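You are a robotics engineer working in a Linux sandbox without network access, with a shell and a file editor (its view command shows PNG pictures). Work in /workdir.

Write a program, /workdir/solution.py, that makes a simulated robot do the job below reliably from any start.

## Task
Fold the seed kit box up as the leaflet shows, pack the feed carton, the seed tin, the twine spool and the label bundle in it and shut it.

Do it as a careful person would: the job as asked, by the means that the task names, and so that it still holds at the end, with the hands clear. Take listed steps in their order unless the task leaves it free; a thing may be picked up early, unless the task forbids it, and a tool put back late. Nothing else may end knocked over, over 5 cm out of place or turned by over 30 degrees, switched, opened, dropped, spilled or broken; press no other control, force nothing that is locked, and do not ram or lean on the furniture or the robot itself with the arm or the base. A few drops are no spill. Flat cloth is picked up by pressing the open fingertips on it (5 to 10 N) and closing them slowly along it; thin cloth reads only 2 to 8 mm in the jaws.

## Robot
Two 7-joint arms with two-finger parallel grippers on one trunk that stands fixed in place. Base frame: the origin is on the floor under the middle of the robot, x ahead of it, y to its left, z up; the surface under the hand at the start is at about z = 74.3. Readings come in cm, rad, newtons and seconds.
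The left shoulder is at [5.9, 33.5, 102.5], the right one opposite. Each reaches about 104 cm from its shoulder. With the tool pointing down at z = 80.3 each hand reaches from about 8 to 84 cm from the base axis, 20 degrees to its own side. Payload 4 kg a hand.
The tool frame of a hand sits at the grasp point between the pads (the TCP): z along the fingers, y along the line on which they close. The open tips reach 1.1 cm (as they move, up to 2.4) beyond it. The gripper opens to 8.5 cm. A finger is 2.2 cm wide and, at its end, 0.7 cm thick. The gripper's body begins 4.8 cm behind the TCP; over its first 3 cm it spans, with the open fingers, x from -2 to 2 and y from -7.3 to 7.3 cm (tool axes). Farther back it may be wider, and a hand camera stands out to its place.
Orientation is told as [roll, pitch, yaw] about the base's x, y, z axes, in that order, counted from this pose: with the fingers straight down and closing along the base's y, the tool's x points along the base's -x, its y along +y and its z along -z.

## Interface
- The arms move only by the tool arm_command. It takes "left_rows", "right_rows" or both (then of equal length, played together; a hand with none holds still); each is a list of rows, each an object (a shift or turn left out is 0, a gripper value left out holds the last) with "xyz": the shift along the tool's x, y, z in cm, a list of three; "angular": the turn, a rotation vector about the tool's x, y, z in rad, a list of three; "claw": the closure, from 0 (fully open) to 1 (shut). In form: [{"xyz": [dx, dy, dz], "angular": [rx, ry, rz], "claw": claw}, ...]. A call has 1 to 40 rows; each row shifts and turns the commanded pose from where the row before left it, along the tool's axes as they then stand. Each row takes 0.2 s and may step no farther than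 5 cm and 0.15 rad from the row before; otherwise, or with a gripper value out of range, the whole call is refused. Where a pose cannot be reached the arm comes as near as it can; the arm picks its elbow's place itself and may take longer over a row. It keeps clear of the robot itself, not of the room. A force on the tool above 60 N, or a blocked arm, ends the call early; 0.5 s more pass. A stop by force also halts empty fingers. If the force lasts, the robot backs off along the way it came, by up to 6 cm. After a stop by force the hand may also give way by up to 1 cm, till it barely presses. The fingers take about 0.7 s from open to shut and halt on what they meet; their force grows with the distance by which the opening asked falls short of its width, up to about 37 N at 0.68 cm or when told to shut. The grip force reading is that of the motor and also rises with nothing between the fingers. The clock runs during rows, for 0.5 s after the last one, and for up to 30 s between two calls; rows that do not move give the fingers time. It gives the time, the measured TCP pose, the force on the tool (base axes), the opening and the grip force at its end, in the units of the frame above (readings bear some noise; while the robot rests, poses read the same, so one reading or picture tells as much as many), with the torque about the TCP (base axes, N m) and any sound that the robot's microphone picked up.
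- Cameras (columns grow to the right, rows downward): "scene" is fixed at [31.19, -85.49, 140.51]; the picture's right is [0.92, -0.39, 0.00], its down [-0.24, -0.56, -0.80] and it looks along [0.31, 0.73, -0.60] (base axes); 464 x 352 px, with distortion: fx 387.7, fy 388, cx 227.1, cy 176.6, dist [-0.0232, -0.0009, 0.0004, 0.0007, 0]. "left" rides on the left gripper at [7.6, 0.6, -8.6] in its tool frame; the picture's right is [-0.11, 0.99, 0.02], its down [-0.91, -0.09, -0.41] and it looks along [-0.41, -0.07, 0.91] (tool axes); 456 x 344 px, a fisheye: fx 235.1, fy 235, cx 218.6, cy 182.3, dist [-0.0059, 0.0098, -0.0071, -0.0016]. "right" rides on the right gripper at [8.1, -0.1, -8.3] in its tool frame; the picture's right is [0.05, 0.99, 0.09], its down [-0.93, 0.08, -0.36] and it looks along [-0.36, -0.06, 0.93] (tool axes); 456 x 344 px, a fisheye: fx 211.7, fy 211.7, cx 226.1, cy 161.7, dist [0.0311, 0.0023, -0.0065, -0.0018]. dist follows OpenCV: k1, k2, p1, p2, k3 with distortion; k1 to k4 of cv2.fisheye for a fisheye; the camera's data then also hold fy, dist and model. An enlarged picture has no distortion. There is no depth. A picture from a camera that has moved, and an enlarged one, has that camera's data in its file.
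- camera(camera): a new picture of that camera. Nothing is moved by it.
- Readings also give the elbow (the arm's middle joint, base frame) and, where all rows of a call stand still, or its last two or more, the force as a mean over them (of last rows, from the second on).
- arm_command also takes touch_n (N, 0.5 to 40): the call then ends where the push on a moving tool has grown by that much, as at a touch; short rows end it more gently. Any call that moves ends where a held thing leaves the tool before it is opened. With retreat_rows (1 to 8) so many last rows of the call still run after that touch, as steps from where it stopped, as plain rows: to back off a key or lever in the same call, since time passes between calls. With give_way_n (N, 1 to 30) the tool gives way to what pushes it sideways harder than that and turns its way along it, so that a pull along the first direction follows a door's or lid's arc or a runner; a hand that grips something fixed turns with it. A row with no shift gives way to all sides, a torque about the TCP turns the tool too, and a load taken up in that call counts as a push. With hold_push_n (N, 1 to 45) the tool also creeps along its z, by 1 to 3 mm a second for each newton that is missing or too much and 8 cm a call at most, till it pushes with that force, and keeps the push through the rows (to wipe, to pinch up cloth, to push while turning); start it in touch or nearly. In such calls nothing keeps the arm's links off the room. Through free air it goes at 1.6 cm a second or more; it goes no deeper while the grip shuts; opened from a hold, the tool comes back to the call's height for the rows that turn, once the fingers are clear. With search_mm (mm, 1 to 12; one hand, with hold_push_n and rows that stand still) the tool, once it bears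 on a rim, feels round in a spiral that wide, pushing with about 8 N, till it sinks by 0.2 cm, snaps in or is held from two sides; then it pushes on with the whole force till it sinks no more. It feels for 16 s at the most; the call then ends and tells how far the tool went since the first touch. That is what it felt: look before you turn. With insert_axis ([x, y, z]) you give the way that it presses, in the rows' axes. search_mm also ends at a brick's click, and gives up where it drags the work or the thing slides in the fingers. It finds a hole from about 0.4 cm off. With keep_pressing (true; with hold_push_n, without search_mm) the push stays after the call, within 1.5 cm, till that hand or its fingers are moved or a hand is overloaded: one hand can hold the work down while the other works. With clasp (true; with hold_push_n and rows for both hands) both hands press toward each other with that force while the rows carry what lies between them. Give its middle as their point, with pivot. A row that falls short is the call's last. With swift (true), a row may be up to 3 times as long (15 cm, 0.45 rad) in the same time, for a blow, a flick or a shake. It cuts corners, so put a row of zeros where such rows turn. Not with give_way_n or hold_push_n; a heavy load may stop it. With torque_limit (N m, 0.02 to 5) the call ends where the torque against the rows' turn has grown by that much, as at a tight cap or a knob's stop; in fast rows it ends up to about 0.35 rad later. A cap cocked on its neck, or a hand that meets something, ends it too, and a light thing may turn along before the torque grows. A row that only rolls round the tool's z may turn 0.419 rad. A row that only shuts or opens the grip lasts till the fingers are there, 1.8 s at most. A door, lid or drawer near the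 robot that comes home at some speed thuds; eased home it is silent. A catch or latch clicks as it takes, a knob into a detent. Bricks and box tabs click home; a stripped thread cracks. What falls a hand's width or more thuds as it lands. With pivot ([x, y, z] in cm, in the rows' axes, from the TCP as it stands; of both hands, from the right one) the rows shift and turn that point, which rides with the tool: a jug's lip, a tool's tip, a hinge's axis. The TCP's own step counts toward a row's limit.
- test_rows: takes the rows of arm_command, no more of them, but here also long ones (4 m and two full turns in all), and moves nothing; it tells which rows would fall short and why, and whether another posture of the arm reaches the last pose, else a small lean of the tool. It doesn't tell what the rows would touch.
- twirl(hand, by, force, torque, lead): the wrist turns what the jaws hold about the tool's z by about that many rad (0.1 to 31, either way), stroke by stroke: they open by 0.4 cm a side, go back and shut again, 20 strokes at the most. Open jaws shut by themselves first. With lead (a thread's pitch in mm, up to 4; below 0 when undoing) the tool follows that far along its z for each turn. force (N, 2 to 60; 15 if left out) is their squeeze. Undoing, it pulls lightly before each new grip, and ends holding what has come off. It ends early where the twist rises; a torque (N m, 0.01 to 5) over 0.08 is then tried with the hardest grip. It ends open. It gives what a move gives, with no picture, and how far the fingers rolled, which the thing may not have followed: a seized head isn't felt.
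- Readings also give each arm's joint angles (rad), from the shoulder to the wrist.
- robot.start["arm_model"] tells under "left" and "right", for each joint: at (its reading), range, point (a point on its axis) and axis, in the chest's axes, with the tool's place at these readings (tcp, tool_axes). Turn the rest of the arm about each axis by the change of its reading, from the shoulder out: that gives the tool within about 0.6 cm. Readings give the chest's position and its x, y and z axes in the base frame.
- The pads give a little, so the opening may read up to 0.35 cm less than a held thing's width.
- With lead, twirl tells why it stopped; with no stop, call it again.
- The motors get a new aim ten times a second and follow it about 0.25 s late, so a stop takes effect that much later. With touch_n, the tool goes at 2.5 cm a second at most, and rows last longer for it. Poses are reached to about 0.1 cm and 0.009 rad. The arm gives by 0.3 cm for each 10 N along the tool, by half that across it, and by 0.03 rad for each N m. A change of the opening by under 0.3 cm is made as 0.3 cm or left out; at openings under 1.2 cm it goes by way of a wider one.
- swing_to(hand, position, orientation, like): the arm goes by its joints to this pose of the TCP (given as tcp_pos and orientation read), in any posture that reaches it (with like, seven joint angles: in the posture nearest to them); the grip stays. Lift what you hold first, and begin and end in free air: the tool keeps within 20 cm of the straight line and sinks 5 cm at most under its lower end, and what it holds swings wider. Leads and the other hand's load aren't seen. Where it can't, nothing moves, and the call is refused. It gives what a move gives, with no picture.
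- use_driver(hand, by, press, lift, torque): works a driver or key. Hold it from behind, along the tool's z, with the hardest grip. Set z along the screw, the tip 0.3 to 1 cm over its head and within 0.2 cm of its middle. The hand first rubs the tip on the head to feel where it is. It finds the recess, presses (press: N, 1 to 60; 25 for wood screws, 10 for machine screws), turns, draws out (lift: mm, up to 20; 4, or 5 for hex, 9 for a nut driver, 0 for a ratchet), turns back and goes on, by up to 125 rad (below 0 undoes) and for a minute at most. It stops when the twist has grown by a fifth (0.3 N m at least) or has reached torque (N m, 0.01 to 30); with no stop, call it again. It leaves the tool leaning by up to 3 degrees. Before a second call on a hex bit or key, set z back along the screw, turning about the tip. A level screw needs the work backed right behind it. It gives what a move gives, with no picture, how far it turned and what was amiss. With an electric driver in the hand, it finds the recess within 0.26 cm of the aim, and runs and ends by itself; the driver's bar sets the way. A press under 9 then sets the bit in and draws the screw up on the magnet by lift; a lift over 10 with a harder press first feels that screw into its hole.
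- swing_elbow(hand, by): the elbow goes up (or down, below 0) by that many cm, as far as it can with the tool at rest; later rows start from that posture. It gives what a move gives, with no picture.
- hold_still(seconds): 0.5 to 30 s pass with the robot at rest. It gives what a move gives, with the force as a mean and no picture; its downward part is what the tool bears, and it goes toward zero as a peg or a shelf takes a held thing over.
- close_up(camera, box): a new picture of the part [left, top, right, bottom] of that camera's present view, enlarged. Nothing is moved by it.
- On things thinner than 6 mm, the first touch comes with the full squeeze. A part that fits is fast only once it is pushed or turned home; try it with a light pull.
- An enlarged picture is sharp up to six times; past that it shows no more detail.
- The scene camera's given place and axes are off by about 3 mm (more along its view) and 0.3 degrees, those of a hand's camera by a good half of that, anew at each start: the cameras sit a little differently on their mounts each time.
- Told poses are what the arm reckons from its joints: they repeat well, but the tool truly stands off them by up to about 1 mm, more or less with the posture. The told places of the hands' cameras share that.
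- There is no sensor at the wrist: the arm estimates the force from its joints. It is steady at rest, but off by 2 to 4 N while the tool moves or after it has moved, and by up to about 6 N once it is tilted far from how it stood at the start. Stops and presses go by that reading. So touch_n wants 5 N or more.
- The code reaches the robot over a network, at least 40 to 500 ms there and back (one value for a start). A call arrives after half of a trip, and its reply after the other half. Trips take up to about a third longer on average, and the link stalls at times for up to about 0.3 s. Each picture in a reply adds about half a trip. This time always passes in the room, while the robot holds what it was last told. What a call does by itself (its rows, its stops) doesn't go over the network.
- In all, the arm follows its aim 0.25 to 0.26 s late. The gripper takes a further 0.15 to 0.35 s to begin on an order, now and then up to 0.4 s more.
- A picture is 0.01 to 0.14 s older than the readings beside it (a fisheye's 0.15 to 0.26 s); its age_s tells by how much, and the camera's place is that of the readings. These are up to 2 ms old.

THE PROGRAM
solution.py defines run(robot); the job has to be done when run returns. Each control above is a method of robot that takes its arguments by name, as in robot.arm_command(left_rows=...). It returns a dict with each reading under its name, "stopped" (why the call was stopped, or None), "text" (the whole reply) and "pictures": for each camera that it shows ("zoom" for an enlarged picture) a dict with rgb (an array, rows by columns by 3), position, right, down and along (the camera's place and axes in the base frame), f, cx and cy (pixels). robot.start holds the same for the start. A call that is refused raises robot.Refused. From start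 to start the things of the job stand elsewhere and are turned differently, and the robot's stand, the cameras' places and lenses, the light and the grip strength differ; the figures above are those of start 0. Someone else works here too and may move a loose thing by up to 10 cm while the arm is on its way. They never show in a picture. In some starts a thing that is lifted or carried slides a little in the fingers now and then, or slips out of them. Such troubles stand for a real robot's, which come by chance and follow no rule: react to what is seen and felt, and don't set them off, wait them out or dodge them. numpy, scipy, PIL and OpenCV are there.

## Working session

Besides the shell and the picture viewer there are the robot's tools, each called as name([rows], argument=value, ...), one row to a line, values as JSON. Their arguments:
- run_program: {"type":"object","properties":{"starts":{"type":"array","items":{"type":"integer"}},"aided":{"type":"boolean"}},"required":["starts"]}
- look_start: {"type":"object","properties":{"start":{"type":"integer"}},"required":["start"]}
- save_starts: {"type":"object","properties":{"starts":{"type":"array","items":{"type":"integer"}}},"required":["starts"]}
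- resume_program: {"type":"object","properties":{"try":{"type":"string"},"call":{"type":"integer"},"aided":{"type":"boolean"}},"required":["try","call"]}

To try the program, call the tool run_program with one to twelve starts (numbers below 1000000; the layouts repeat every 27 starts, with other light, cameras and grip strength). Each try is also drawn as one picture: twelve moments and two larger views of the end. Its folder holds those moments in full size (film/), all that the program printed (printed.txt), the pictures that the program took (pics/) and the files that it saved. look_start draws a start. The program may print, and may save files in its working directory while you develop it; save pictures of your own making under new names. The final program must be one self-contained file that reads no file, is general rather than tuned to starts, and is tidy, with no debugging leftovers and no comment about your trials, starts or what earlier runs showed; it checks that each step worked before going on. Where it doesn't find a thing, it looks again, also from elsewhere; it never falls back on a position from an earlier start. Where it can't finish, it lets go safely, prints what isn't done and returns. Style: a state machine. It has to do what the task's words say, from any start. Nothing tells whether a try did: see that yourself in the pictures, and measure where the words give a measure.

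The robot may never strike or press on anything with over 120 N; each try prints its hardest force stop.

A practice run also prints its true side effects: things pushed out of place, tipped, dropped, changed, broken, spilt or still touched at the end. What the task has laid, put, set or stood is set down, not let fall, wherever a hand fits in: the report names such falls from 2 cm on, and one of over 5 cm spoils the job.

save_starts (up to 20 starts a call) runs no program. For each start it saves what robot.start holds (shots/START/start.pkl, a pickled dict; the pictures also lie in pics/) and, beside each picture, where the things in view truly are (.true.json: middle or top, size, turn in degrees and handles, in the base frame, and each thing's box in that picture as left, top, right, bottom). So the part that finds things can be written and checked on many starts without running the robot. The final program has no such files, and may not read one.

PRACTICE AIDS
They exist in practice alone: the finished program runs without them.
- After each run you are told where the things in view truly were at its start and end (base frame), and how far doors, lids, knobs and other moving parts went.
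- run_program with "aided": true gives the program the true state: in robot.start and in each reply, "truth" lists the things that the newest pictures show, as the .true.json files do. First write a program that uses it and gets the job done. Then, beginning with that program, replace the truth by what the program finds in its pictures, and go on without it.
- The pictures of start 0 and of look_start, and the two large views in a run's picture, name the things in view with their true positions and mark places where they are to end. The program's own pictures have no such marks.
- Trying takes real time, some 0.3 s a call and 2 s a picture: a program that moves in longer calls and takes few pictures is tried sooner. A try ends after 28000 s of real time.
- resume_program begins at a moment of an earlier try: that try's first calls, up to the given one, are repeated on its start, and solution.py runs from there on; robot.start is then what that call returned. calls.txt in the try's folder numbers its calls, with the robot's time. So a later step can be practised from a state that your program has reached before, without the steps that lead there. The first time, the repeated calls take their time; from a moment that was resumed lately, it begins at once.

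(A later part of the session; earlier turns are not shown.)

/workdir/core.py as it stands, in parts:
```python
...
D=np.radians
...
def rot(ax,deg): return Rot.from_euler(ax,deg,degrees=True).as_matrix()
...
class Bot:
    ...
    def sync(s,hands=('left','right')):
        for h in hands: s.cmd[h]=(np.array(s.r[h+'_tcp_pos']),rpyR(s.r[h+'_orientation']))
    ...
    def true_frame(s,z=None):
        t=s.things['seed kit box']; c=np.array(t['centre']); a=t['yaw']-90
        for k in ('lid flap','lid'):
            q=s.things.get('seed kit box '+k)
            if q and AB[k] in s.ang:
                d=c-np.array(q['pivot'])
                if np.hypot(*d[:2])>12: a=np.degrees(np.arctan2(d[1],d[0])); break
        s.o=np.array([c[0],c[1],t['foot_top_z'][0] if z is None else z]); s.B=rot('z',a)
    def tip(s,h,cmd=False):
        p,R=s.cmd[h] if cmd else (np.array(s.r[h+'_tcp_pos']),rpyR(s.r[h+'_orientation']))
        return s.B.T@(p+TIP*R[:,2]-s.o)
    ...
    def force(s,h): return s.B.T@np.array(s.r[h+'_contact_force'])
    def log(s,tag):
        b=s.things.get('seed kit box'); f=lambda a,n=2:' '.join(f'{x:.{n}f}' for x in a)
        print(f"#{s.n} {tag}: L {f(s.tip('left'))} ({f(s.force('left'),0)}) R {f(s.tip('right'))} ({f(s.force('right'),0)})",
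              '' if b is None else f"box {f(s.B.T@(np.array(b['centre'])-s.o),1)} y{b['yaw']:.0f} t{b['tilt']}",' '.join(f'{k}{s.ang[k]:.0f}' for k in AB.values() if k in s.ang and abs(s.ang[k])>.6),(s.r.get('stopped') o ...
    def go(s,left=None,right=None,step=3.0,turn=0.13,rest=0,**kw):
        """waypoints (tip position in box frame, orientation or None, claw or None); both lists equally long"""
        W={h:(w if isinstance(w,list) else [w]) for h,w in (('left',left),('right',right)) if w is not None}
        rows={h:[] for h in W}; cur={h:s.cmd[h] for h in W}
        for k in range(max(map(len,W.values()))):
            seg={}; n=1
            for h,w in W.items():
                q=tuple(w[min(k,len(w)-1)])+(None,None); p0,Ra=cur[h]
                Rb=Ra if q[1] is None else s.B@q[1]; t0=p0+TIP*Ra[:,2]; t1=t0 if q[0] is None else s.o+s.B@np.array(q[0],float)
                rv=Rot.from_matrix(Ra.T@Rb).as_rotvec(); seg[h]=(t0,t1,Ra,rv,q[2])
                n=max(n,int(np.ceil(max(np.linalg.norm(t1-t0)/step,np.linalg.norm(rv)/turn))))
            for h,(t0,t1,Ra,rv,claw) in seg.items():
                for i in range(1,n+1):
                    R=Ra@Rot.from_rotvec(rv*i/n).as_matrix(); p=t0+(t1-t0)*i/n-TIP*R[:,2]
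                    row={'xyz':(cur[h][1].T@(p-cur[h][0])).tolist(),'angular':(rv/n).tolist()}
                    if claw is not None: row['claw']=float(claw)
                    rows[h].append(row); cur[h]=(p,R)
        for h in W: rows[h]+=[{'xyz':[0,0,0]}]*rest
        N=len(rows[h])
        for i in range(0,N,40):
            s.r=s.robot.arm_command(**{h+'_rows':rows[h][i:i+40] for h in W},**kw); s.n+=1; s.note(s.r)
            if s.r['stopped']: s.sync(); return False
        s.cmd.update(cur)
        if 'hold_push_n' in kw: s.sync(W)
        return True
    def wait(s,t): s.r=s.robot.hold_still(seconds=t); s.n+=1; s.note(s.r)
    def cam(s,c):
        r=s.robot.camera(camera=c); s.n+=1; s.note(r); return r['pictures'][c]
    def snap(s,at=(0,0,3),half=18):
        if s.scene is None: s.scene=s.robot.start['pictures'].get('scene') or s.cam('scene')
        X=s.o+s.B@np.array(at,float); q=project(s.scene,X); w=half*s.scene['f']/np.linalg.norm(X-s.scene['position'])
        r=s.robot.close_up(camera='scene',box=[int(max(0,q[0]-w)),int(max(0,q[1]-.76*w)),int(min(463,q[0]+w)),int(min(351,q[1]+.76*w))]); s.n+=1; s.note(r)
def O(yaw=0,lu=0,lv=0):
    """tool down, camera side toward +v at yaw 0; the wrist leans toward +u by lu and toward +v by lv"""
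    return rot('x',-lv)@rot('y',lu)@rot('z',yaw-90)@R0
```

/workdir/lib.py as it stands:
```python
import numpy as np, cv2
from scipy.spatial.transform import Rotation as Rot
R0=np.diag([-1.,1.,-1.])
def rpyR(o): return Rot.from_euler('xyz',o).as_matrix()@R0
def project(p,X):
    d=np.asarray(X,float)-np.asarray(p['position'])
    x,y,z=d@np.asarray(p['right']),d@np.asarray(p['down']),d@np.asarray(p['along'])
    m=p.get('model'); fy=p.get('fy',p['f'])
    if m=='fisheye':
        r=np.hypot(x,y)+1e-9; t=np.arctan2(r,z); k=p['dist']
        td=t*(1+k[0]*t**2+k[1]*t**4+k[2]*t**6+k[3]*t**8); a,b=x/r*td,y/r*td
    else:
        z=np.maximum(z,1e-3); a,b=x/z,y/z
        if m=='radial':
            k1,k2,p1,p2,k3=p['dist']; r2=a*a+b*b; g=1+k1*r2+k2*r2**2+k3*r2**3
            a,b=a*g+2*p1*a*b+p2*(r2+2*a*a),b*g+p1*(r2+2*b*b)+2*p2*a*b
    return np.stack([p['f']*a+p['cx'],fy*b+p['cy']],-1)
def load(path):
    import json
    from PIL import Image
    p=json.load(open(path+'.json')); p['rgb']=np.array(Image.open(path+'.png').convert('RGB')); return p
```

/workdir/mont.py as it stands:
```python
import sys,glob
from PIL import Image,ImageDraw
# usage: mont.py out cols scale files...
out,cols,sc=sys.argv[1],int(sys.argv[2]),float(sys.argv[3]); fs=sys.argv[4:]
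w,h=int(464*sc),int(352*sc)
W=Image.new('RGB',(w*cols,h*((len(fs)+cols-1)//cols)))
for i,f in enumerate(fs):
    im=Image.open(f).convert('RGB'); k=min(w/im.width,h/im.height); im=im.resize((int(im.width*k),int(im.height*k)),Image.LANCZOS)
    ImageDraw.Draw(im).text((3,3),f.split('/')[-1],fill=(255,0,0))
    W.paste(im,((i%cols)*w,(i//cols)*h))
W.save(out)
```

```bash
cd /workdir; head -9 runs/007*/printed.txt; cat > exp.py <<'E'
def run(robot):
    b=Bot(robot); b.true_frame()
    b.go(left=([3,17,8],O(0,0),1),right=([-1,0,8],O(0,-30),1))
    b.go(right=([-1,0,.5],),step=1.5)
    b.go(right=([-1.0,0.0,-1.2],),step=.3,rest=2);b.log('press')
    z=.02
    for s,push,l0,l1,tv,A in ((1,.8,0,30,15,50),(-1,.8,10,30,15,50)):
        b.go(left=[([3,s*17.5,8],O(0,l0)),([3,s*17,z],)],step=1)
        b.true_frame()
        b.go(left=([3,s*(16.07-push),z],),step=.4,rest=0);b.log(f'in')
        L=16.07-push-1.1-9.65
        b.go(left=[([3,s*(9.65+1.1+L*np.cos(D(a))),z+5.1*np.sin(D(a))-1.1*np.sin(D(tv*min(1,a/14)**2))],O(0,l0+(l1-l0)*min(1,a/14),s*tv*min(1,a/14)**2)) for a in np.arange(2,A+1,2)],step=.5);b.log('up')
        b.go(left=([3,s*18,3],),step=1,rest=2);b.log('rel')
        b.snap((0,s*13,2),12)
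        for v in ((12,11,10,9,8) if s>0 else (8.5,)):
            b.go(left=[([3,s*(v+5),2],O(0,30,s*15)),([3,s*(v+1.5),2.6],O(0,30,0)),([3,s*v,3],)],step=.5,rest=2);b.log(v)
            b.go(left=([3,s*(v+4),3],),step=1,rest=2);b.log('rel')
        b.wait(20);b.log('w')
        b.go(left=[([3,s*15,9],O(0,30)),([9,s*15,9],),([9,-17,9],)])
    b.snap((0,0,2),22)
E
cat core.py exp.py > solution.py
```

```text
#3 press: L 2.98 17.08 8.09 (2 0 1) R -0.85 -0.12 0.32 (-8 4 24) box 0.1 -0.1 0.1 y163 t0  
#5 in (0.9, 20, 20, 0): L 2.97 15.66 0.06 (3 8 4) R -0.92 -0.32 0.34 (-5 3 20) box -0.0 -0.3 0.1 y162 t0  
#6 up: L 2.97 15.06 1.40 (2 0 0) R -0.91 -0.35 0.33 (-5 3 21) box 0.0 -0.4 0.1 y162 t0  
#7 w: L 2.97 15.08 1.40 (2 0 0) R -0.91 -0.35 0.33 (-5 2 20) box 0.0 -0.4 0.1 y162 t0  
#9 in (0.9, 0, 0, 0): L 3.01 15.82 0.08 (2 9 3) R -1.01 -0.12 0.33 (-3 2 19) box -0.0 -0.2 0.1 y162 t0  
#10 up: L 3.04 15.08 1.40 (1 -1 -1) R -0.99 -0.16 0.32 (-3 2 19) box -0.0 -0.2 0.1 y162 t0  
#11 w: L 3.08 15.09 1.38 (1 -1 -0) R -0.99 -0.16 0.32 (-3 2 19) box -0.0 -0.2 0.1 y162 t0  
#13 in (0.9, 0, 30, 0): L 3.07 15.89 0.07 (3 11 4) R -0.98 -0.02 0.33 (-3 1 18) box 0.0 -0.1 0.1 y162 t0  
#14 up: L 3.00 15.08 1.38 (1 -0 1) R -0.98 -0.07 0.32 (-4 1 18) box -0.0 -0.2 0.1 y162 t0 Rs1 
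```

run_program(starts=[17], aided=true)

```text
start 17: the program ran to its end; ended at 117 s after 30 calls; force stops 0; side effects: kit box is still touched; picture: runs/008_start17/film.png
truly, at the start (base frame, cm): seed kit box middle [60.4, 3.7, 74.1], turned 163.0 degrees; feed carton middle [70.6, 27.3, 75.0], turned 174.0 degrees; seed kit box inside top [60.4, 3.5, 74.3], turned 163.0 degrees; seed tin middle [48.3, 33.0, 75.0], turned 90.0 degrees; twine spool middle [72.2, -20.5, 74.9], turned 4.0 degrees; label bundle middle [47.0, -36.2, 74.8], turned 128.0 degrees; seed kit box lid flap middle [51.3, -25.9, 74.1], turned to 0.0 degrees (shut 90.0, open 0.0); seed kit box lid middle [54.2, -16.5, 74.1], turned to 0.0 degrees (shut 90.0, open 0.0); seed kit box right lid wing middle [43.4, -13.5, 74.1], turned to 0.0 degrees (shut 90.0, open 0.0); seed kit box right front ear middle [51.8, 17.6, 74.1], turned to -0.0 degrees (shut 90.0, open 0.0); seed kit box left lid wing middle [64.9, -20.1, 74.1], turned to 0.0 degrees (shut 90.0, open 0.0); seed kit box back wall middle [57.2, -6.7, 74.1], turned to -0.0 degrees (shut 90.0, open 0.0); seed kit box right side middle [48.6, 7.3, 74.1], turned to 0.0 degrees (shut 90.0, open 0.0); seed kit box inner wall middle [65.3, 19.7, 74.1], turned to -0.0 degrees (shut 90.0, open 0.0); seed kit box wall top middle [64.5, 16.9, 74.1], turned to -0.0 degrees (shut 90.0, open 0.0); seed kit box front wall middle [63.6, 14.0, 74.1], turned to -0.0 degrees (shut 90.0, open 0.0)
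truly, at the end (base frame, cm): seed kit box middle [60.9, 3.8, 74.1], turned 163.0 degrees; feed carton middle [70.6, 27.3, 75.0], turned 174.0 degrees; seed kit box inside top [60.8, 3.7, 74.3], turned 163.0 degrees; seed tin middle [48.3, 33.0, 75.0], turned 90.0 degrees; twine spool middle [72.2, -20.5, 74.9], turned 4.0 degrees; label bundle middle [47.0, -36.2, 74.8], turned 128.0 degrees; seed kit box back wall middle [57.6, -6.5, 74.1], turned to 0.0 degrees (shut 90.0, open 0.0); seed kit box left front ear middle [75.8, 10.4, 74.1], turned to 0.0 degrees (shut 90.0, open 0.0); seed kit box front wall middle [64.1, 14.2, 74.1], turned to -0.0 degrees (shut 90.0, open 0.0); seed kit box wall top middle [65.0, 17.0, 74.1], turned to -0.0 degrees (shut 90.0, open 0.0); seed kit box left side middle [72.6, 0.1, 74.1], turned to 0.0 degrees (shut 90.0, open 0.0); seed kit box right side middle [49.1, 7.5, 74.1], turned to 0.7 degrees (shut 90.0, open 0.0); seed kit box inner wall middle [65.9, 19.8, 74.1], turned to 0.0 degrees (shut 90.0, open 0.0); seed kit box left back ear middle [69.4, -10.1, 74.1], turned to 0.0 degrees (shut 90.0, open 0.0); seed kit box right back ear middle [45.9, -2.7, 74.1], turned to 0.0 degrees (shut 90.0, open 0.0); seed kit box right front ear middle [52.4, 17.8, 74.1], turned to 0.0 degrees (shut 90.0, open 0.0)
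truly, parts that move: seed kit box lid flap turns from 90 (shut) to 0 (open) degrees: 0 at the start, 0 to 0 on the way, 0 at the end; seed kit box lid turns from 90 (shut) to 0 (open) degrees: 0 at the start, 0 to 0 on the way, -0 at the end; seed kit box right lid wing turns from 90 (shut) to 0 (open) degrees: 0 at the start, 0 to 0 on the way, 0 at the end; seed kit box right front ear turns from 90 (shut) to 0 (open) degrees: -0 at the start, -0 to -0 on the way, 0 at the end; seed kit box left lid wing turns from 90 (shut) to 0 (open) degrees: 0 at the start, 0 to 0 on the way, 0 at the end; seed kit box back wall turns from 90 (shut) to 0 (open) degrees: -0 at the start, -0 to -0 on the way, 0 at the end; seed kit box right side turns from 90 (shut) to 0 (open) degrees: 0 at the start, 0 to 0.7 on the way, 0.7 at the end; seed kit box inner wall turns from 90 (shut) to 0 (open) degrees: -0 at the start, -0 to -0 on the way, 0 at the end
#3 press: L 2.98 17.08 8.09 (2 0 1) R -0.85 -0.12 0.32 (-8 4 24) box 0.1 -0.1 0.1 y163 t0  
#5 in: L 3.04 15.80 0.03 (1 6 3) R -0.92 -0.22 0.34 (-4 3 21) box 0.1 -0.2 0.1 y163 t0  
#6 up: L 2.98 13.72 3.73 (1 0 0) R -0.89 -0.32 0.33 (-4 3 20) box 0.1 -0.3 0.1 y162 t0 Rs1 
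#7 rel: L 3.02 18.09 3.06 (1 -0 0) R -0.89 -0.32 0.33 (-4 3 20) box 0.1 -0.3 0.1 y162 t0 Rs1 
#9 12: L 2.97 12.06 3.06 (1 0 0) R -0.88 -0.32 0.33 (-4 2 20) box 0.1 -0.3 0.1 y162 t0 Rs1 
#10 rel: L 3.01 16.05 3.16 (1 1 1) R -0.88 -0.32 0.33 (-4 2 20) box 0.1 -0.3 0.1 y162 t0 Rs1 
#11 11: L 2.98 11.12 3.11 (1 0 1) R -0.88 -0.33 0.33 (-4 2 20) box 0.1 -0.3 0.1 y162 t0 Rs1 
#12 rel: L 3.04 15.08 3.13 (1 1 0) R -0.87 -0.33 0.33 (-4 2 20) box 0.1 -0.3 0.1 y163 t0 Rs1 
#13 10: L 3.00 10.07 3.16 (1 1 1) R -0.87 -0.33 0.33 (-4 2 20) box 0.1 -0.3 0.1 y163 t0 Rs1 
#14 rel: L 3.01 14.09 3.16 (0 0 1) R -0.87 -0.33 0.33 (-4 2 20) box 0.1 -0.3 0.1 y163 t0 Rs1 
#15 9: L 3.00 9.05 3.12 (1 0 1) R -0.86 -0.33 0.33 (-3 2 20) box 0.1 -0.3 0.1 y163 t0 Rs1 
#16 rel: L 2.96 13.06 3.19 (1 -0 2) R -0.86 -0.33 0.33 (-3 2 20) box 0.1 -0.3 0.1 y163 t0 Rs1 
#17 8: L 2.97 8.16 3.20 (1 0 1) R -0.86 -0.33 0.33 (-3 2 20) box 0.1 -0.4 0.1 y163 t0 Rs1 
#18 rel: L 3.03 12.07 3.17 (1 1 0) R -0.86 -0.33 0.33 (-3 2 20) box 0.1 -0.4 0.1 y163 t0 Rs1 
#19 w: L 3.03 12.07 3.17 (1 1 0) R -0.84 -0.34 0.33 (-3 2 20) box 0.1 -0.4 0.1 y163 t0 Rs1 
#22 in: L 3.01 -8.58 0.28 (1 -1 3) R -0.93 0.06 0.33 (-3 2 20) box 0.0 0.0 0.1 y163 t0 Rs1 
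#23 up: L 2.97 -8.39 0.90 (0 0 1) R -0.93 0.06 0.33 (-3 2 20) box 0.0 0.0 0.1 y163 t0 Rs1 
#24 rel: L 2.99 -8.41 0.90 (0 0 1) R -0.93 0.06 0.33 (-3 2 20) box 0.0 0.0 0.1 y163 t0 Rs1 
#26 8.5: L 3.37 0.73 0.42 (1 -5 11) R -0.93 0.07 0.33 (-3 1 20) box 0.0 0.0 0.1 y163 t0 Rs1 
#27 rel: L 3.18 -2.76 0.46 (1 3 5) R -0.93 0.07 0.33 (-3 1 20) box 0.0 0.0 0.1 y163 t0 Rs1 
#28 w: L 3.19 -2.81 0.46 (1 2 5) R -0.91 0.05 0.33 (-2 1 19) box 0.0 0.0 0.1 y163 t0 Rs1
```

```bash
cd /workdir; ls runs; cat runs/008*/calls.txt | sed -n 18,26p; ls runs/008*/film; python3 mont.py v/m.png 3 1 $(ls runs/008*/film/*.png | sed -n '2p;7,11p')
```

```text
002_start10
003_start10
004_start17
005_start17
006_start17
007_start17
008_start17
18 51.0 s arm_command
19 71.8 s hold_still
20 76.8 s arm_command
21 80.6 s arm_command
22 82.2 s arm_command
23 84.5 s arm_command
24 85.4 s arm_command
25 85.7 s close_up
26 91.4 s arm_command
00_0s.png
01_7s.png
02_17s.png
03_30s.png
04_37s.png
05_43s.png
06_49s.png
07_72s.png
08_77s.png
09_91s.png
10_114s.png
11_117s.png
```

View /workdir/v/m.png

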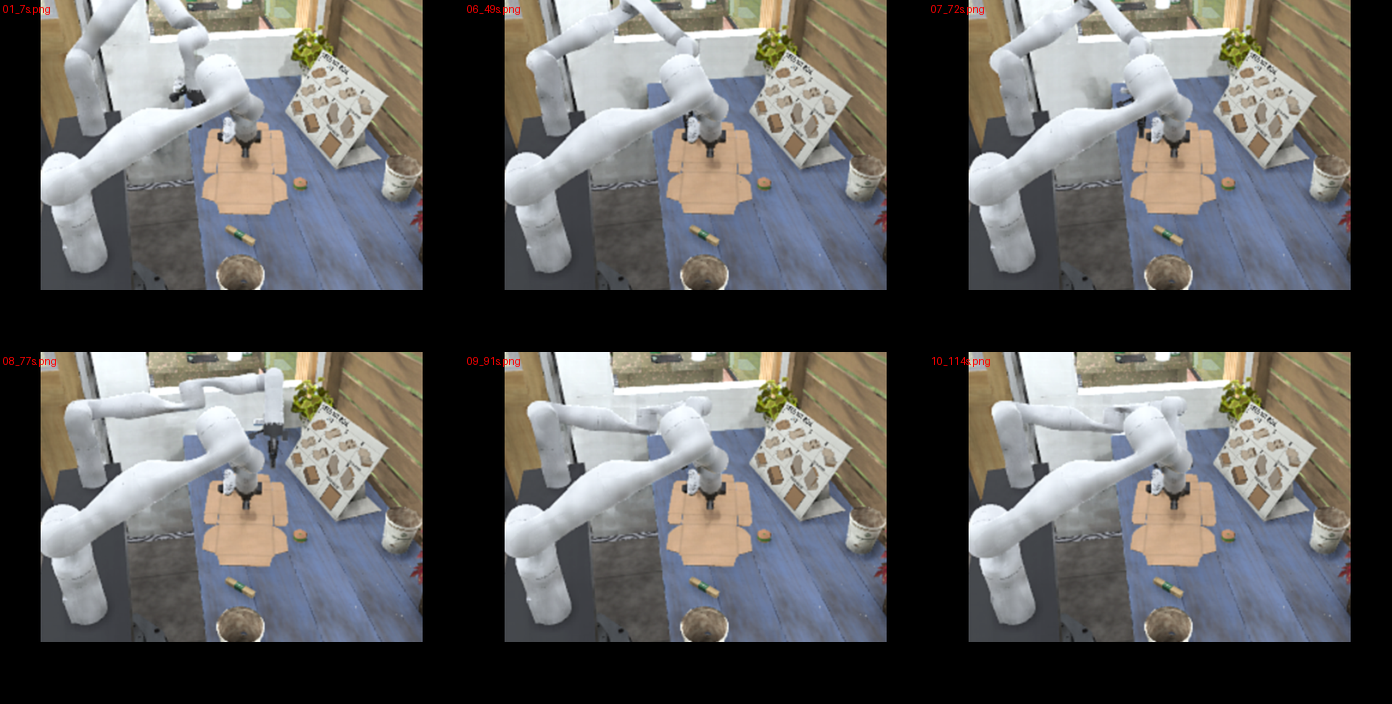

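```bash
cd /workdir
cat > top.py <<'E'
from lib import *
import pickle
from PIL import Image
import json
S=3; out=[]
for s in range(20):
    d=pickle.load(open(f'shots/{s}/start.pkl','rb'))
    z=json.load(open(f'shots/{s}/pics/000_scene.true.json'))['things'][0]['foot_top_z'][0]
    Y,X=np.meshgrid(np.arange(70,-80,-1/S),np.arange(100,20,-1/S)); P=np.stack([X,Y,0*X+z],-1)
    ims=[]
    for c in ('left','right'):
        p=d['pictures'][c]; q=project(p,P).astype(np.float32); ims.append(cv2.remap(p['rgb'],q[...,0],q[...,1],cv2.INTER_LINEAR))
    m=(d['left_tcp_pos'][1]+d['right_tcp_pos'][1])/2
    im=np.where((Y>m)[...,None],*ims).copy()
    for x in (30,40,50,70): cv2.line(im,(200,(100-x)*S),(220,(100-x)*S),(255,0,0),1)
    cv2.putText(im,str(s),(3,15),0,.6,(255,255,0))
    out.append(im)
    print(s,d['left_tcp_pos'],d['left_orientation'],d['left_joint angles'][-1],d['right_tcp_pos'],d['right_orientation'],d['right_joint angles'][-1])
Image.fromarray(np.vstack([np.hstack(out[i:i+4]) for i in range(0,20,4)])).save('v/m.png')
E
python3 top.py | head -8
```

```text
0 [51.34, 17.67, 102.28] [0.0, 0.0, 0.0] 2.519 [54.66, -30.75, 98.89] [-0.002, 0.0, 0.0] 2.552
1 [49.73, 21.95, 102.38] [-0.002, -0.002, 0.0] 2.578 [51.9, -16.14, 102.9] [0.002, -0.002, 0.0] 2.522
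2 [44.65, 11.07, 103.46] [0.0, 0.0, 0.0] 2.426 [45.65, -29.54, 104.71] [0.0, -0.002, -0.002] 2.416
3 [51.76, 16.55, 101.4] [0.0, 0.0, 0.0] 2.557 [48.52, -24.53, 101.06] [0.0, -0.002, 0.0] 2.426
4 [52.96, 12.21, 100.34] [0.0, 0.0, 0.0] 2.449 [48.89, -23.78, 105.62] [0.0, 0.0, -0.002] 2.501
5 [43.5, 14.81, 108.44] [0.0, 0.0, 0.0] 2.552 [47.85, -25.86, 100.37] [0.0, 0.0, -0.002] 2.405
6 [52.5, 13.93, 98.83] [0.0, -0.002, 0.0] 2.468 [53.17, -33.17, 97.7] [0.002, 0.0, 0.0] 2.569
7 [50.85, 19.25, 103.15] [0.0, 0.0, 0.0] 2.564 [54.67, -31.32, 99.13] [0.0, 0.0, 0.0] 2.597
```

View /workdir/v/m.png

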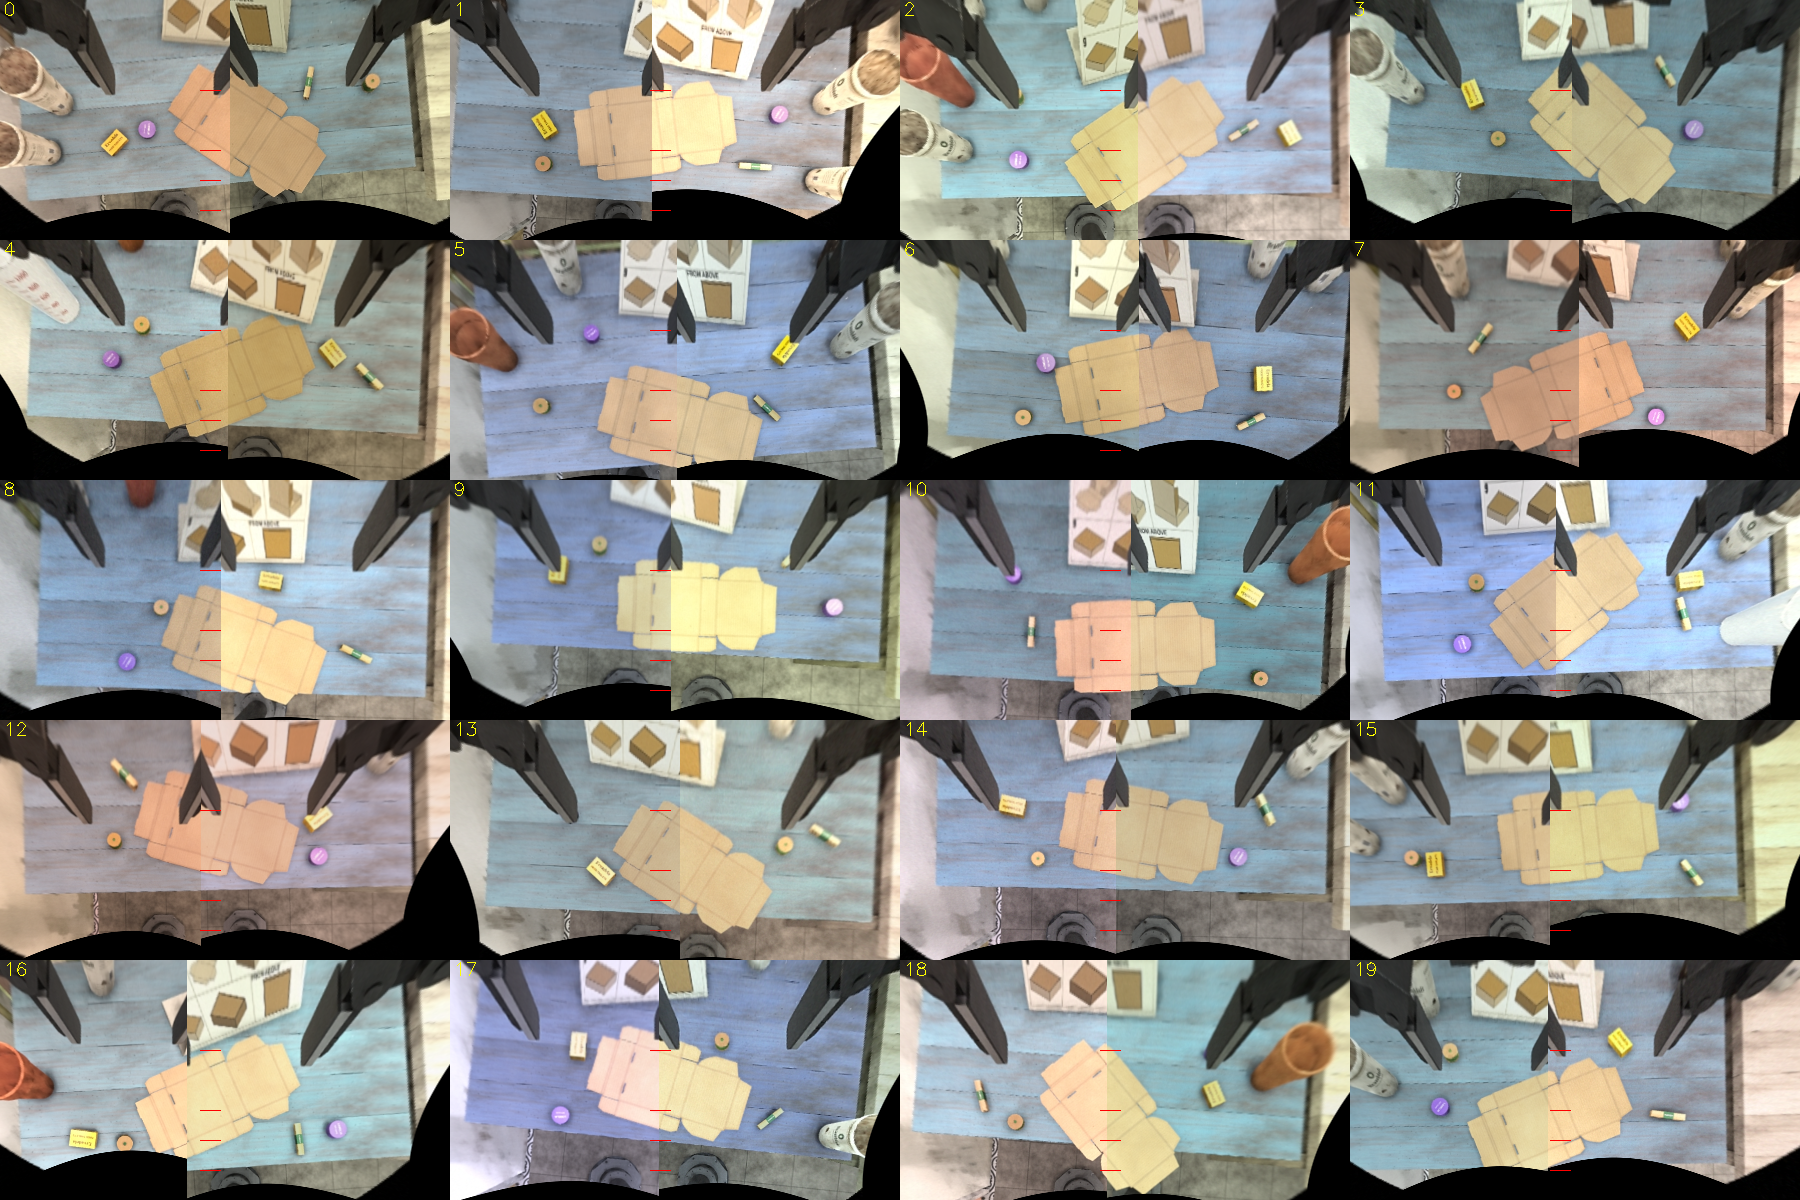

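```bash
cd /workdir
python3 - <<'E'
s=open('core.py').read()
s=s.replace("""            if s.r['stopped']: s.sync(); return False
""","""            for l in s.r['text'].split('\\n'):
                if not l.startswith(('time_s','left_','right_','chest','left joints','right joints','stopped in')): print('  TEXT',s.n,l[:260])
            if s.r['stopped']: s.sync(); return False
""").replace(""",*[l for l in s.r['text'].split('\\n') if 'sound' in l or 'heard' in l])""",")")
open('core.py','w').write(s)
E
cat > exp.py <<'E'
def drag(b,x,y,a):
    b.go(left=([4,0,6],O(0,10),1),right=([-20,0,6],O(0,-10),1))
    b.go(left=([4,0,.6],),right=([-20,0,.6],),step=1.5)
    b.go(left=([4,0,-.1],),right=([-20,0,-.1],),step=.3);b.log('press')
    o=b.o.copy();B=b.B.copy()
    b.o=np.array([x,y,o[2]]);b.B=rot('z',a)
    b.go(left=([4,0,-.1],O(0,10)),right=([-20,0,-.1],O(0,-10)),step=.8,turn=.04);b.log('dragged')
    b.go(left=([4,0,6],),right=([-20,0,6],),step=1);b.log('off')
def run(robot):
    b=Bot(robot); b.true_frame()
    drag(b,52,3,85)
    b.true_frame()
    for lu,lv in ((0,0),(15,0),(30,0),(45,0),(0,15),(0,-15),(0,30)):
        b.go(left=[([24,0,4],O(0,lu,lv)),([24,0,1],)])
        b.go(left=([24,0,-1],),step=.15,touch_n=5);z=b.tip('left')[2]
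        b.go(left=([24,0,z-.25],),rest=2);print(lu,lv,round(z,2),b.tip('left').round(2),b.force('left').round())
    b.go(left=([24,0,6],O(0,0)))
    b.snap()
E
cat core.py exp.py > solution.py
```

```text
(no output)
```

run_program(starts=[17], aided=true)

```text
start 17: the program ran to its end; ended at 56 s after 28 calls; force stops 0; side effects: none; picture: runs/009_start17/film.png
truly, at the start (base frame, cm): seed kit box middle [60.4, 3.7, 74.1], turned 163.0 degrees; feed carton middle [70.6, 27.3, 75.0], turned 174.0 degrees; seed kit box inside top [60.4, 3.5, 74.3], turned 163.0 degrees; seed tin middle [48.3, 33.0, 75.0], turned 90.0 degrees; twine spool middle [72.2, -20.5, 74.9], turned 4.0 degrees; label bundle middle [47.0, -36.2, 74.8], turned 128.0 degrees; seed kit box lid flap middle [51.3, -25.9, 74.1], turned to 0.0 degrees (shut 90.0, open 0.0); seed kit box lid middle [54.2, -16.5, 74.1], turned to 0.0 degrees (shut 90.0, open 0.0); seed kit box right lid wing middle [43.4, -13.5, 74.1], turned to 0.0 degrees (shut 90.0, open 0.0); seed kit box right front ear middle [51.8, 17.6, 74.1], turned to -0.0 degrees (shut 90.0, open 0.0); seed kit box left lid wing middle [64.9, -20.1, 74.1], turned to 0.0 degrees (shut 90.0, open 0.0); seed kit box back wall middle [57.2, -6.7, 74.1], turned to -0.0 degrees (shut 90.0, open 0.0); seed kit box right side middle [48.6, 7.3, 74.1], turned to 0.0 degrees (shut 90.0, open 0.0); seed kit box inner wall middle [65.3, 19.7, 74.1], turned to -0.0 degrees (shut 90.0, open 0.0); seed kit box wall top middle [64.5, 16.9, 74.1], turned to -0.0 degrees (shut 90.0, open 0.0); seed kit box front wall middle [63.6, 14.0, 74.1], turned to -0.0 degrees (shut 90.0, open 0.0)
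truly, at the end (base frame, cm): seed kit box middle [54.3, 3.1, 74.1], turned 170.0 degrees; feed carton middle [70.6, 27.3, 75.0], turned 174.0 degrees; seed kit box inside top [54.3, 3.0, 74.3], turned 170.0 degrees; seed tin middle [48.3, 33.0, 75.0], turned 90.0 degrees; twine spool middle [72.2, -20.5, 74.9], turned 4.0 degrees; label bundle middle [47.0, -36.2, 74.8], turned 128.0 degrees; seed kit box lid middle [50.6, -17.7, 74.1], turned to 0.0 degrees (shut 90.0, open 0.0); seed kit box inner wall middle [57.2, 19.6, 74.1], turned to 0.0 degrees (shut 90.0, open 0.0); seed kit box back wall middle [52.4, -7.5, 74.1], turned to -0.0 degrees (shut 90.0, open 0.0); seed kit box lid flap middle [48.8, -27.4, 74.1], turned to 0.0 degrees (shut 90.0, open 0.0); seed kit box wall top middle [56.7, 16.7, 74.1], turned to 0.0 degrees (shut 90.0, open 0.0); seed kit box right lid wing middle [39.4, -16.0, 74.1], turned to 0.1 degrees (shut 90.0, open 0.0); seed kit box left lid wing middle [61.6, -20.0, 74.1], turned to 0.0 degrees (shut 90.0, open 0.0); seed kit box front wall middle [56.2, 13.8, 74.1], turned to 0.0 degrees (shut 90.0, open 0.0); seed kit box right back ear middle [40.3, -5.3, 74.1], turned to 0.0 degrees (shut 90.0, open 0.0); seed kit box left back ear middle [64.5, -9.6, 74.1], turned to 0.0 degrees (shut 90.0, open 0.0)
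truly, parts that move: seed kit box lid flap turns from 90 (shut) to 0 (open) degrees: 0 at the start, 0 to 0 on the way, 0 at the end; seed kit box lid turns from 90 (shut) to 0 (open) degrees: 0 at the start, 0 to 0 on the way, 0 at the end; seed kit box right lid wing turns from 90 (shut) to 0 (open) degrees: 0 at the start, 0 to 0.1 on the way, 0.1 at the end; seed kit box right front ear turns from 90 (shut) to 0 (open) degrees: -0 at the start, -0 to -0 on the way, 0 at the end; seed kit box left lid wing turns from 90 (shut) to 0 (open) degrees: 0 at the start, 0 to 0 on the way, 0 at the end; seed kit box back wall turns from 90 (shut) to 0 (open) degrees: -0 at the start, -0 to -0 on the way, -0 at the end; seed kit box right side turns from 90 (shut) to 0 (open) degrees: 0 at the start, 0 to 0 on the way, 0 at the end; seed kit box inner wall turns from 90 (shut) to 0 (open) degrees: -0 at the start, -0 to -0 on the way, 0 at the end
#3 press: L 3.96 0.06 0.26 (1 2 7) R -19.97 -0.09 0.28 (-2 3 8) box 0.0 0.0 0.1 y163 t0  
#4 dragged: L 3.96 -0.28 0.26 (1 -4 5) R -19.85 -0.35 0.27 (2 -3 5) box 0.3 -2.4 0.1 y170 t0  
#5 off: L 3.99 0.07 6.10 (-0 -1 2) R -20.01 -0.05 6.08 (-1 2 -3) box 0.3 -2.3 0.1 y170 t0  
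0 0 -0.05 [ 2.396e+01 -1.000e-02 -5.000e-02] [0. 1. 5.]
15 0 0.04 [23.98 -0.03  0.03] [0. 1. 4.]
30 0 0.16 [ 2.403e+01 -1.000e-02  1.600e-01] [1. 1. 6.]
45 0 0.28 [24.02 -0.04  0.27] [ 0. -0.  6.]
0 15 0.23 [2.4e+01 2.0e-02 2.1e-01] [1. 3. 7.]
0 -15 0.23 [24.07 -0.09  0.23] [ 3. -1.  5.]
0 30 0.5 [24.08 -0.04  0.49] [ 1. -1.  4.]
```

```bash
cd /workdir
cat > exp.py <<'E'
def drag(b,x,y,a,z=-.7):
    b.go(left=([4,0,6],O(0,10),1),right=([-20,0,6],O(0,-10),1))
    b.go(left=([4,0,.6],),right=([-20,0,.6],),step=1.5)
    b.go(left=([4,0,z],),right=([-20,0,z],),step=.3);b.log('press')
    o=b.o.copy();B=b.B.copy()
    b.o=np.array([x,y,o[2]]);b.B=rot('z',a)
    b.go(left=([4,0,z],O(0,10)),right=([-20,0,z],O(0,-10)),step=.8,turn=.04);b.log('dragged')
    b.go(left=([4,0,6],),right=([-20,0,6],),step=1);b.log('off')
def low(R): return abs(R[2,0])*1.05+abs(R[2,1])*.4
def run(robot):
    b=Bot(robot); b.true_frame()
    drag(b,51,3,85)
    b.true_frame()
    b.go(left=([3,-17,8],O(0,10),1),right=([-1,0,6],O(0,-30),1))
    b.go(right=([-1,0,.6],),step=1.5)
    b.go(right=([-1.0,0.0,-1.2],),step=.3,rest=2);b.log('press')
    b.snap((0,-10,0),15)
    s=-1
    for push,l0,l1,t0,tv,A in ((.9,0,0,0,0,14),(.9,0,0,0,15,14),(.9,15,15,0,15,14),(.9,0,20,0,15,14),(.9,0,0,-5,10,14),(.9,0,0,3,18,14),(.9,0,0,0,25,14),(.6,0,0,0,15,14),(.4,0,0,0,15,14),(1.3,0,0,0,15,14),(.9,0,0,0,8,14)):
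        R=O(0,l0,s*t0)
        b.go(left=[([3,s*17.5,2],R),([3,s*17,low(R)-.1],)],step=.7)
        b.true_frame()
        b.go(left=([3,s*(16.02-push),low(R)-.1],),step=.4,rest=0);f=b.force('left');t=b.tip('left')
        L=5.32-push;W=[]
        for a in np.arange(2,A+1,2):
            k=min(1,a/14);t1=t0+(tv-t0)*k;R=O(0,l0+(l1-l0)*k,s*t1)
            W.append(([3,s*(9.65+1.05+L*np.cos(D(a))),-.1+5.3*np.sin(D(a))-1.05*np.sin(D(t1))+.4*np.sin(D(l0))],R))
        b.go(left=W,step=.5);a0=b.ang['Ls']
        b.wait(2);print((push,l0,l1,t0,tv),t.round(2),f.round(),'->',a0,b.ang['Ls'],b.tip('left').round(2),b.force('left').round())
E
cat core.py exp.py > solution.py
```

```text
(no output)
```

run_program(starts=[17], aided=true)

```text
start 17: the program ran to its end; ended at 124 s after 53 calls; force stops 0; side effects: kit box is still touched; kit box left side is still touched; picture: runs/010_start17/film.png
truly, at the start (base frame, cm): seed kit box middle [60.4, 3.7, 74.1], turned 163.0 degrees; feed carton middle [70.6, 27.3, 75.0], turned 174.0 degrees; seed kit box inside top [60.4, 3.5, 74.3], turned 163.0 degrees; seed tin middle [48.3, 33.0, 75.0], turned 90.0 degrees; twine spool middle [72.2, -20.5, 74.9], turned 4.0 degrees; label bundle middle [47.0, -36.2, 74.8], turned 128.0 degrees; seed kit box lid flap middle [51.3, -25.9, 74.1], turned to 0.0 degrees (shut 90.0, open 0.0); seed kit box lid middle [54.2, -16.5, 74.1], turned to 0.0 degrees (shut 90.0, open 0.0); seed kit box right lid wing middle [43.4, -13.5, 74.1], turned to 0.0 degrees (shut 90.0, open 0.0); seed kit box right front ear middle [51.8, 17.6, 74.1], turned to -0.0 degrees (shut 90.0, open 0.0); seed kit box left lid wing middle [64.9, -20.1, 74.1], turned to 0.0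 degrees (shut 90.0, open 0.0); seed kit box back wall middle [57.2, -6.7, 74.1], turned to -0.0 degrees (shut 90.0, open 0.0); seed kit box right side middle [48.6, 7.3, 74.1], turned to 0.0 degrees (shut 90.0, open 0.0); seed kit box inner wall middle [65.3, 19.7, 74.1], turned to -0.0 degrees (shut 90.0, open 0.0); seed kit box wall top middle [64.5, 16.9, 74.1], turned to -0.0 degrees (shut 90.0, open 0.0); seed kit box front wall middle [63.6, 14.0, 74.1], turned to -0.0 degrees (shut 90.0, open 0.0)
truly, at the end (base frame, cm): seed kit box middle [50.4, 3.7, 74.1], turned -173.0 degrees; feed carton middle [70.6, 27.3, 75.0], turned 174.0 degrees; seed kit box inside top [50.4, 3.6, 74.3], turned -173.0 degrees; seed tin middle [48.3, 33.0, 75.0], turned 90.0 degrees; twine spool middle [72.2, -20.5, 74.9], turned 4.0 degrees; label bundle middle [47.0, -36.2, 74.8], turned 128.0 degrees; seed kit box left side middle [62.6, 5.2, 74.3], turned to 3.5 degrees (shut 90.0, open 0.0); seed kit box back wall middle [51.7, -7.0, 74.1], turned to 0.0 degrees (shut 90.0, open 0.0); seed kit box left front ear middle [61.3, 15.9, 74.3], turned to 0.0 degrees (shut 90.0, open 0.0); seed kit box left back ear middle [63.9, -5.5, 74.3], turned to 0.1 degrees (shut 90.0, open 0.0); seed kit box front wall middle [49.1, 14.5, 74.1], turned to 0.0 degrees (shut 90.0, open 0.0); seed kit box right side middle [38.1, 2.2, 74.1], turned to 0.0 degrees (shut 90.0, open 0.0); seed kit box wall top middle [48.7, 17.4, 74.1], turned to -0.0 degrees (shut 90.0, open 0.0); seed kit box right back ear middle [39.5, -8.4, 74.1], turned to 0.1 degrees (shut 90.0, open 0.0); seed kit box lid middle [52.9, -17.3, 74.1], turned to -0.0 degrees (shut 90.0, open 0.0); seed kit box inner wall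 middle [48.4, 20.4, 74.1], turned to -0.0 degrees (shut 90.0, open 0.0)
truly, parts that move: seed kit box lid flap turns from 90 (shut) to 0 (open) degrees: 0 at the start, 0 to 0 on the way, 0 at the end; seed kit box lid turns from 90 (shut) to 0 (open) degrees: 0 at the start, 0 to 0 on the way, -0 at the end; seed kit box right lid wing turns from 90 (shut) to 0 (open) degrees: 0 at the start, 0 to 0.1 on the way, 0.1 at the end; seed kit box right front ear turns from 90 (shut) to 0 (open) degrees: -0 at the start, -0 to -0 on the way, 0 at the end; seed kit box left lid wing turns from 90 (shut) to 0 (open) degrees: 0 at the start, 0 to 0.1 on the way, 0.1 at the end; seed kit box back wall turns from 90 (shut) to 0 (open) degrees: -0 at the start, -0 to -0 on the way, 0 at the end; seed kit box right side turns from 90 (shut) to 0 (open) degrees: 0 at the start, 0 to 0 on the way, 0 at the end; seed kit box inner wall turns from 90 (shut) to 0 (open) degrees: -0 at the start, -0 to -0 on the way, -0 at the end
#3 press: L 3.97 0.05 0.23 (2 5 16) R -20.01 -0.09 0.23 (-4 5 18) box 0.0 0.0 0.1 y163 t0  
#4 dragged: L 4.02 -0.75 0.22 (2 -7 14) R -19.72 -0.71 0.25 (2 -6 16) box 0.3 -2.7 0.1 y170 t0  
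#5 off: L 3.94 0.08 6.03 (1 -1 0) R -20.00 -0.06 6.01 (-0 0 -2) box 0.3 -2.2 0.1 y170 t0  
#8 press: L 2.98 -16.94 7.97 (2 -1 1) R -0.90 -0.13 0.31 (-9 8 26) box 0.0 -0.1 0.1 y170 t0  
(0.9, 0, 0, 0, 0) [ 3.150e+00 -1.587e+01 -1.000e-02] [  1. -14.   0.] -> 0.0 0.0 [  2.86 -15.04   1.09] [ 1. -1.  0.]
(0.9, 0, 0, 0, 15) [  2.99 -15.83   0.  ] [ -0. -13.   1.] -> 6.9 6.9 [  3.31 -15.36   0.56] [  1. -15.   1.]
(0.9, 15, 15, 0, 15) [  2.85 -15.92   0.18] [ -3. -14.   5.] -> 9.6 9.6 [  3.27 -15.47   0.76] [  1. -13.   2.]
(0.9, 0, 20, 0, 15) [  2.82 -15.85   0.09] [ -4. -15.   4.] -> 7.6 7.6 [  3.18 -15.47   0.53] [  0. -14.   0.]
(0.9, 0, 0, -5, 10) [  2.86 -15.95   0.22] [ -3. -14.   4.] -> 7.4 7.4 [  3.16 -15.57   0.64] [ -1. -15.  -0.]
(0.9, 0, 0, 3, 18) [  2.83 -15.96   0.03] [ -4. -16.   4.] -> 6.4 6.6 [  3.25 -15.52   0.38] [  1. -14.  -0.]
  TEXT 36 left hand out of reach, approached as far as the arm can: row 7 (row 7: joint 4 at its end (1 is at the shoulder); short by 0.2 cm and 0.052 rad)
(0.9, 0, 0, 0, 25) [  2.69 -16.08   0.09] [ -4. -15.   6.] -> 5.8 5.8 [  3.19 -15.55   0.22] [ -0. -15.   2.]
(0.6, 0, 0, 0, 15) [  2.78 -16.15   0.17] [ -2. -10.  11.] -> 3.8 3.8 [  3.17 -15.78   0.25] [ -1. -14.   0.]
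(0.4, 0, 0, 0, 15) [  2.93 -16.19   0.15] [ 0. -7. 11.] -> 5.2 5.2 [  3.05 -15.91   0.29] [ -1. -14.  -1.]
(1.3, 0, 0, 0, 15) [  2.93 -16.02   0.18] [ -2. -17.  10.] -> 3.5 3.5 [  3.33 -15.36   0.2 ] [  1. -18.  -0.]
(0.9, 0, 0, 0, 8) [  2.68 -16.13   0.17] [ -4. -12.  11.] -> 3.5 3.5 [  3.11 -15.72   0.29] [ -1. -16.   0.]
```

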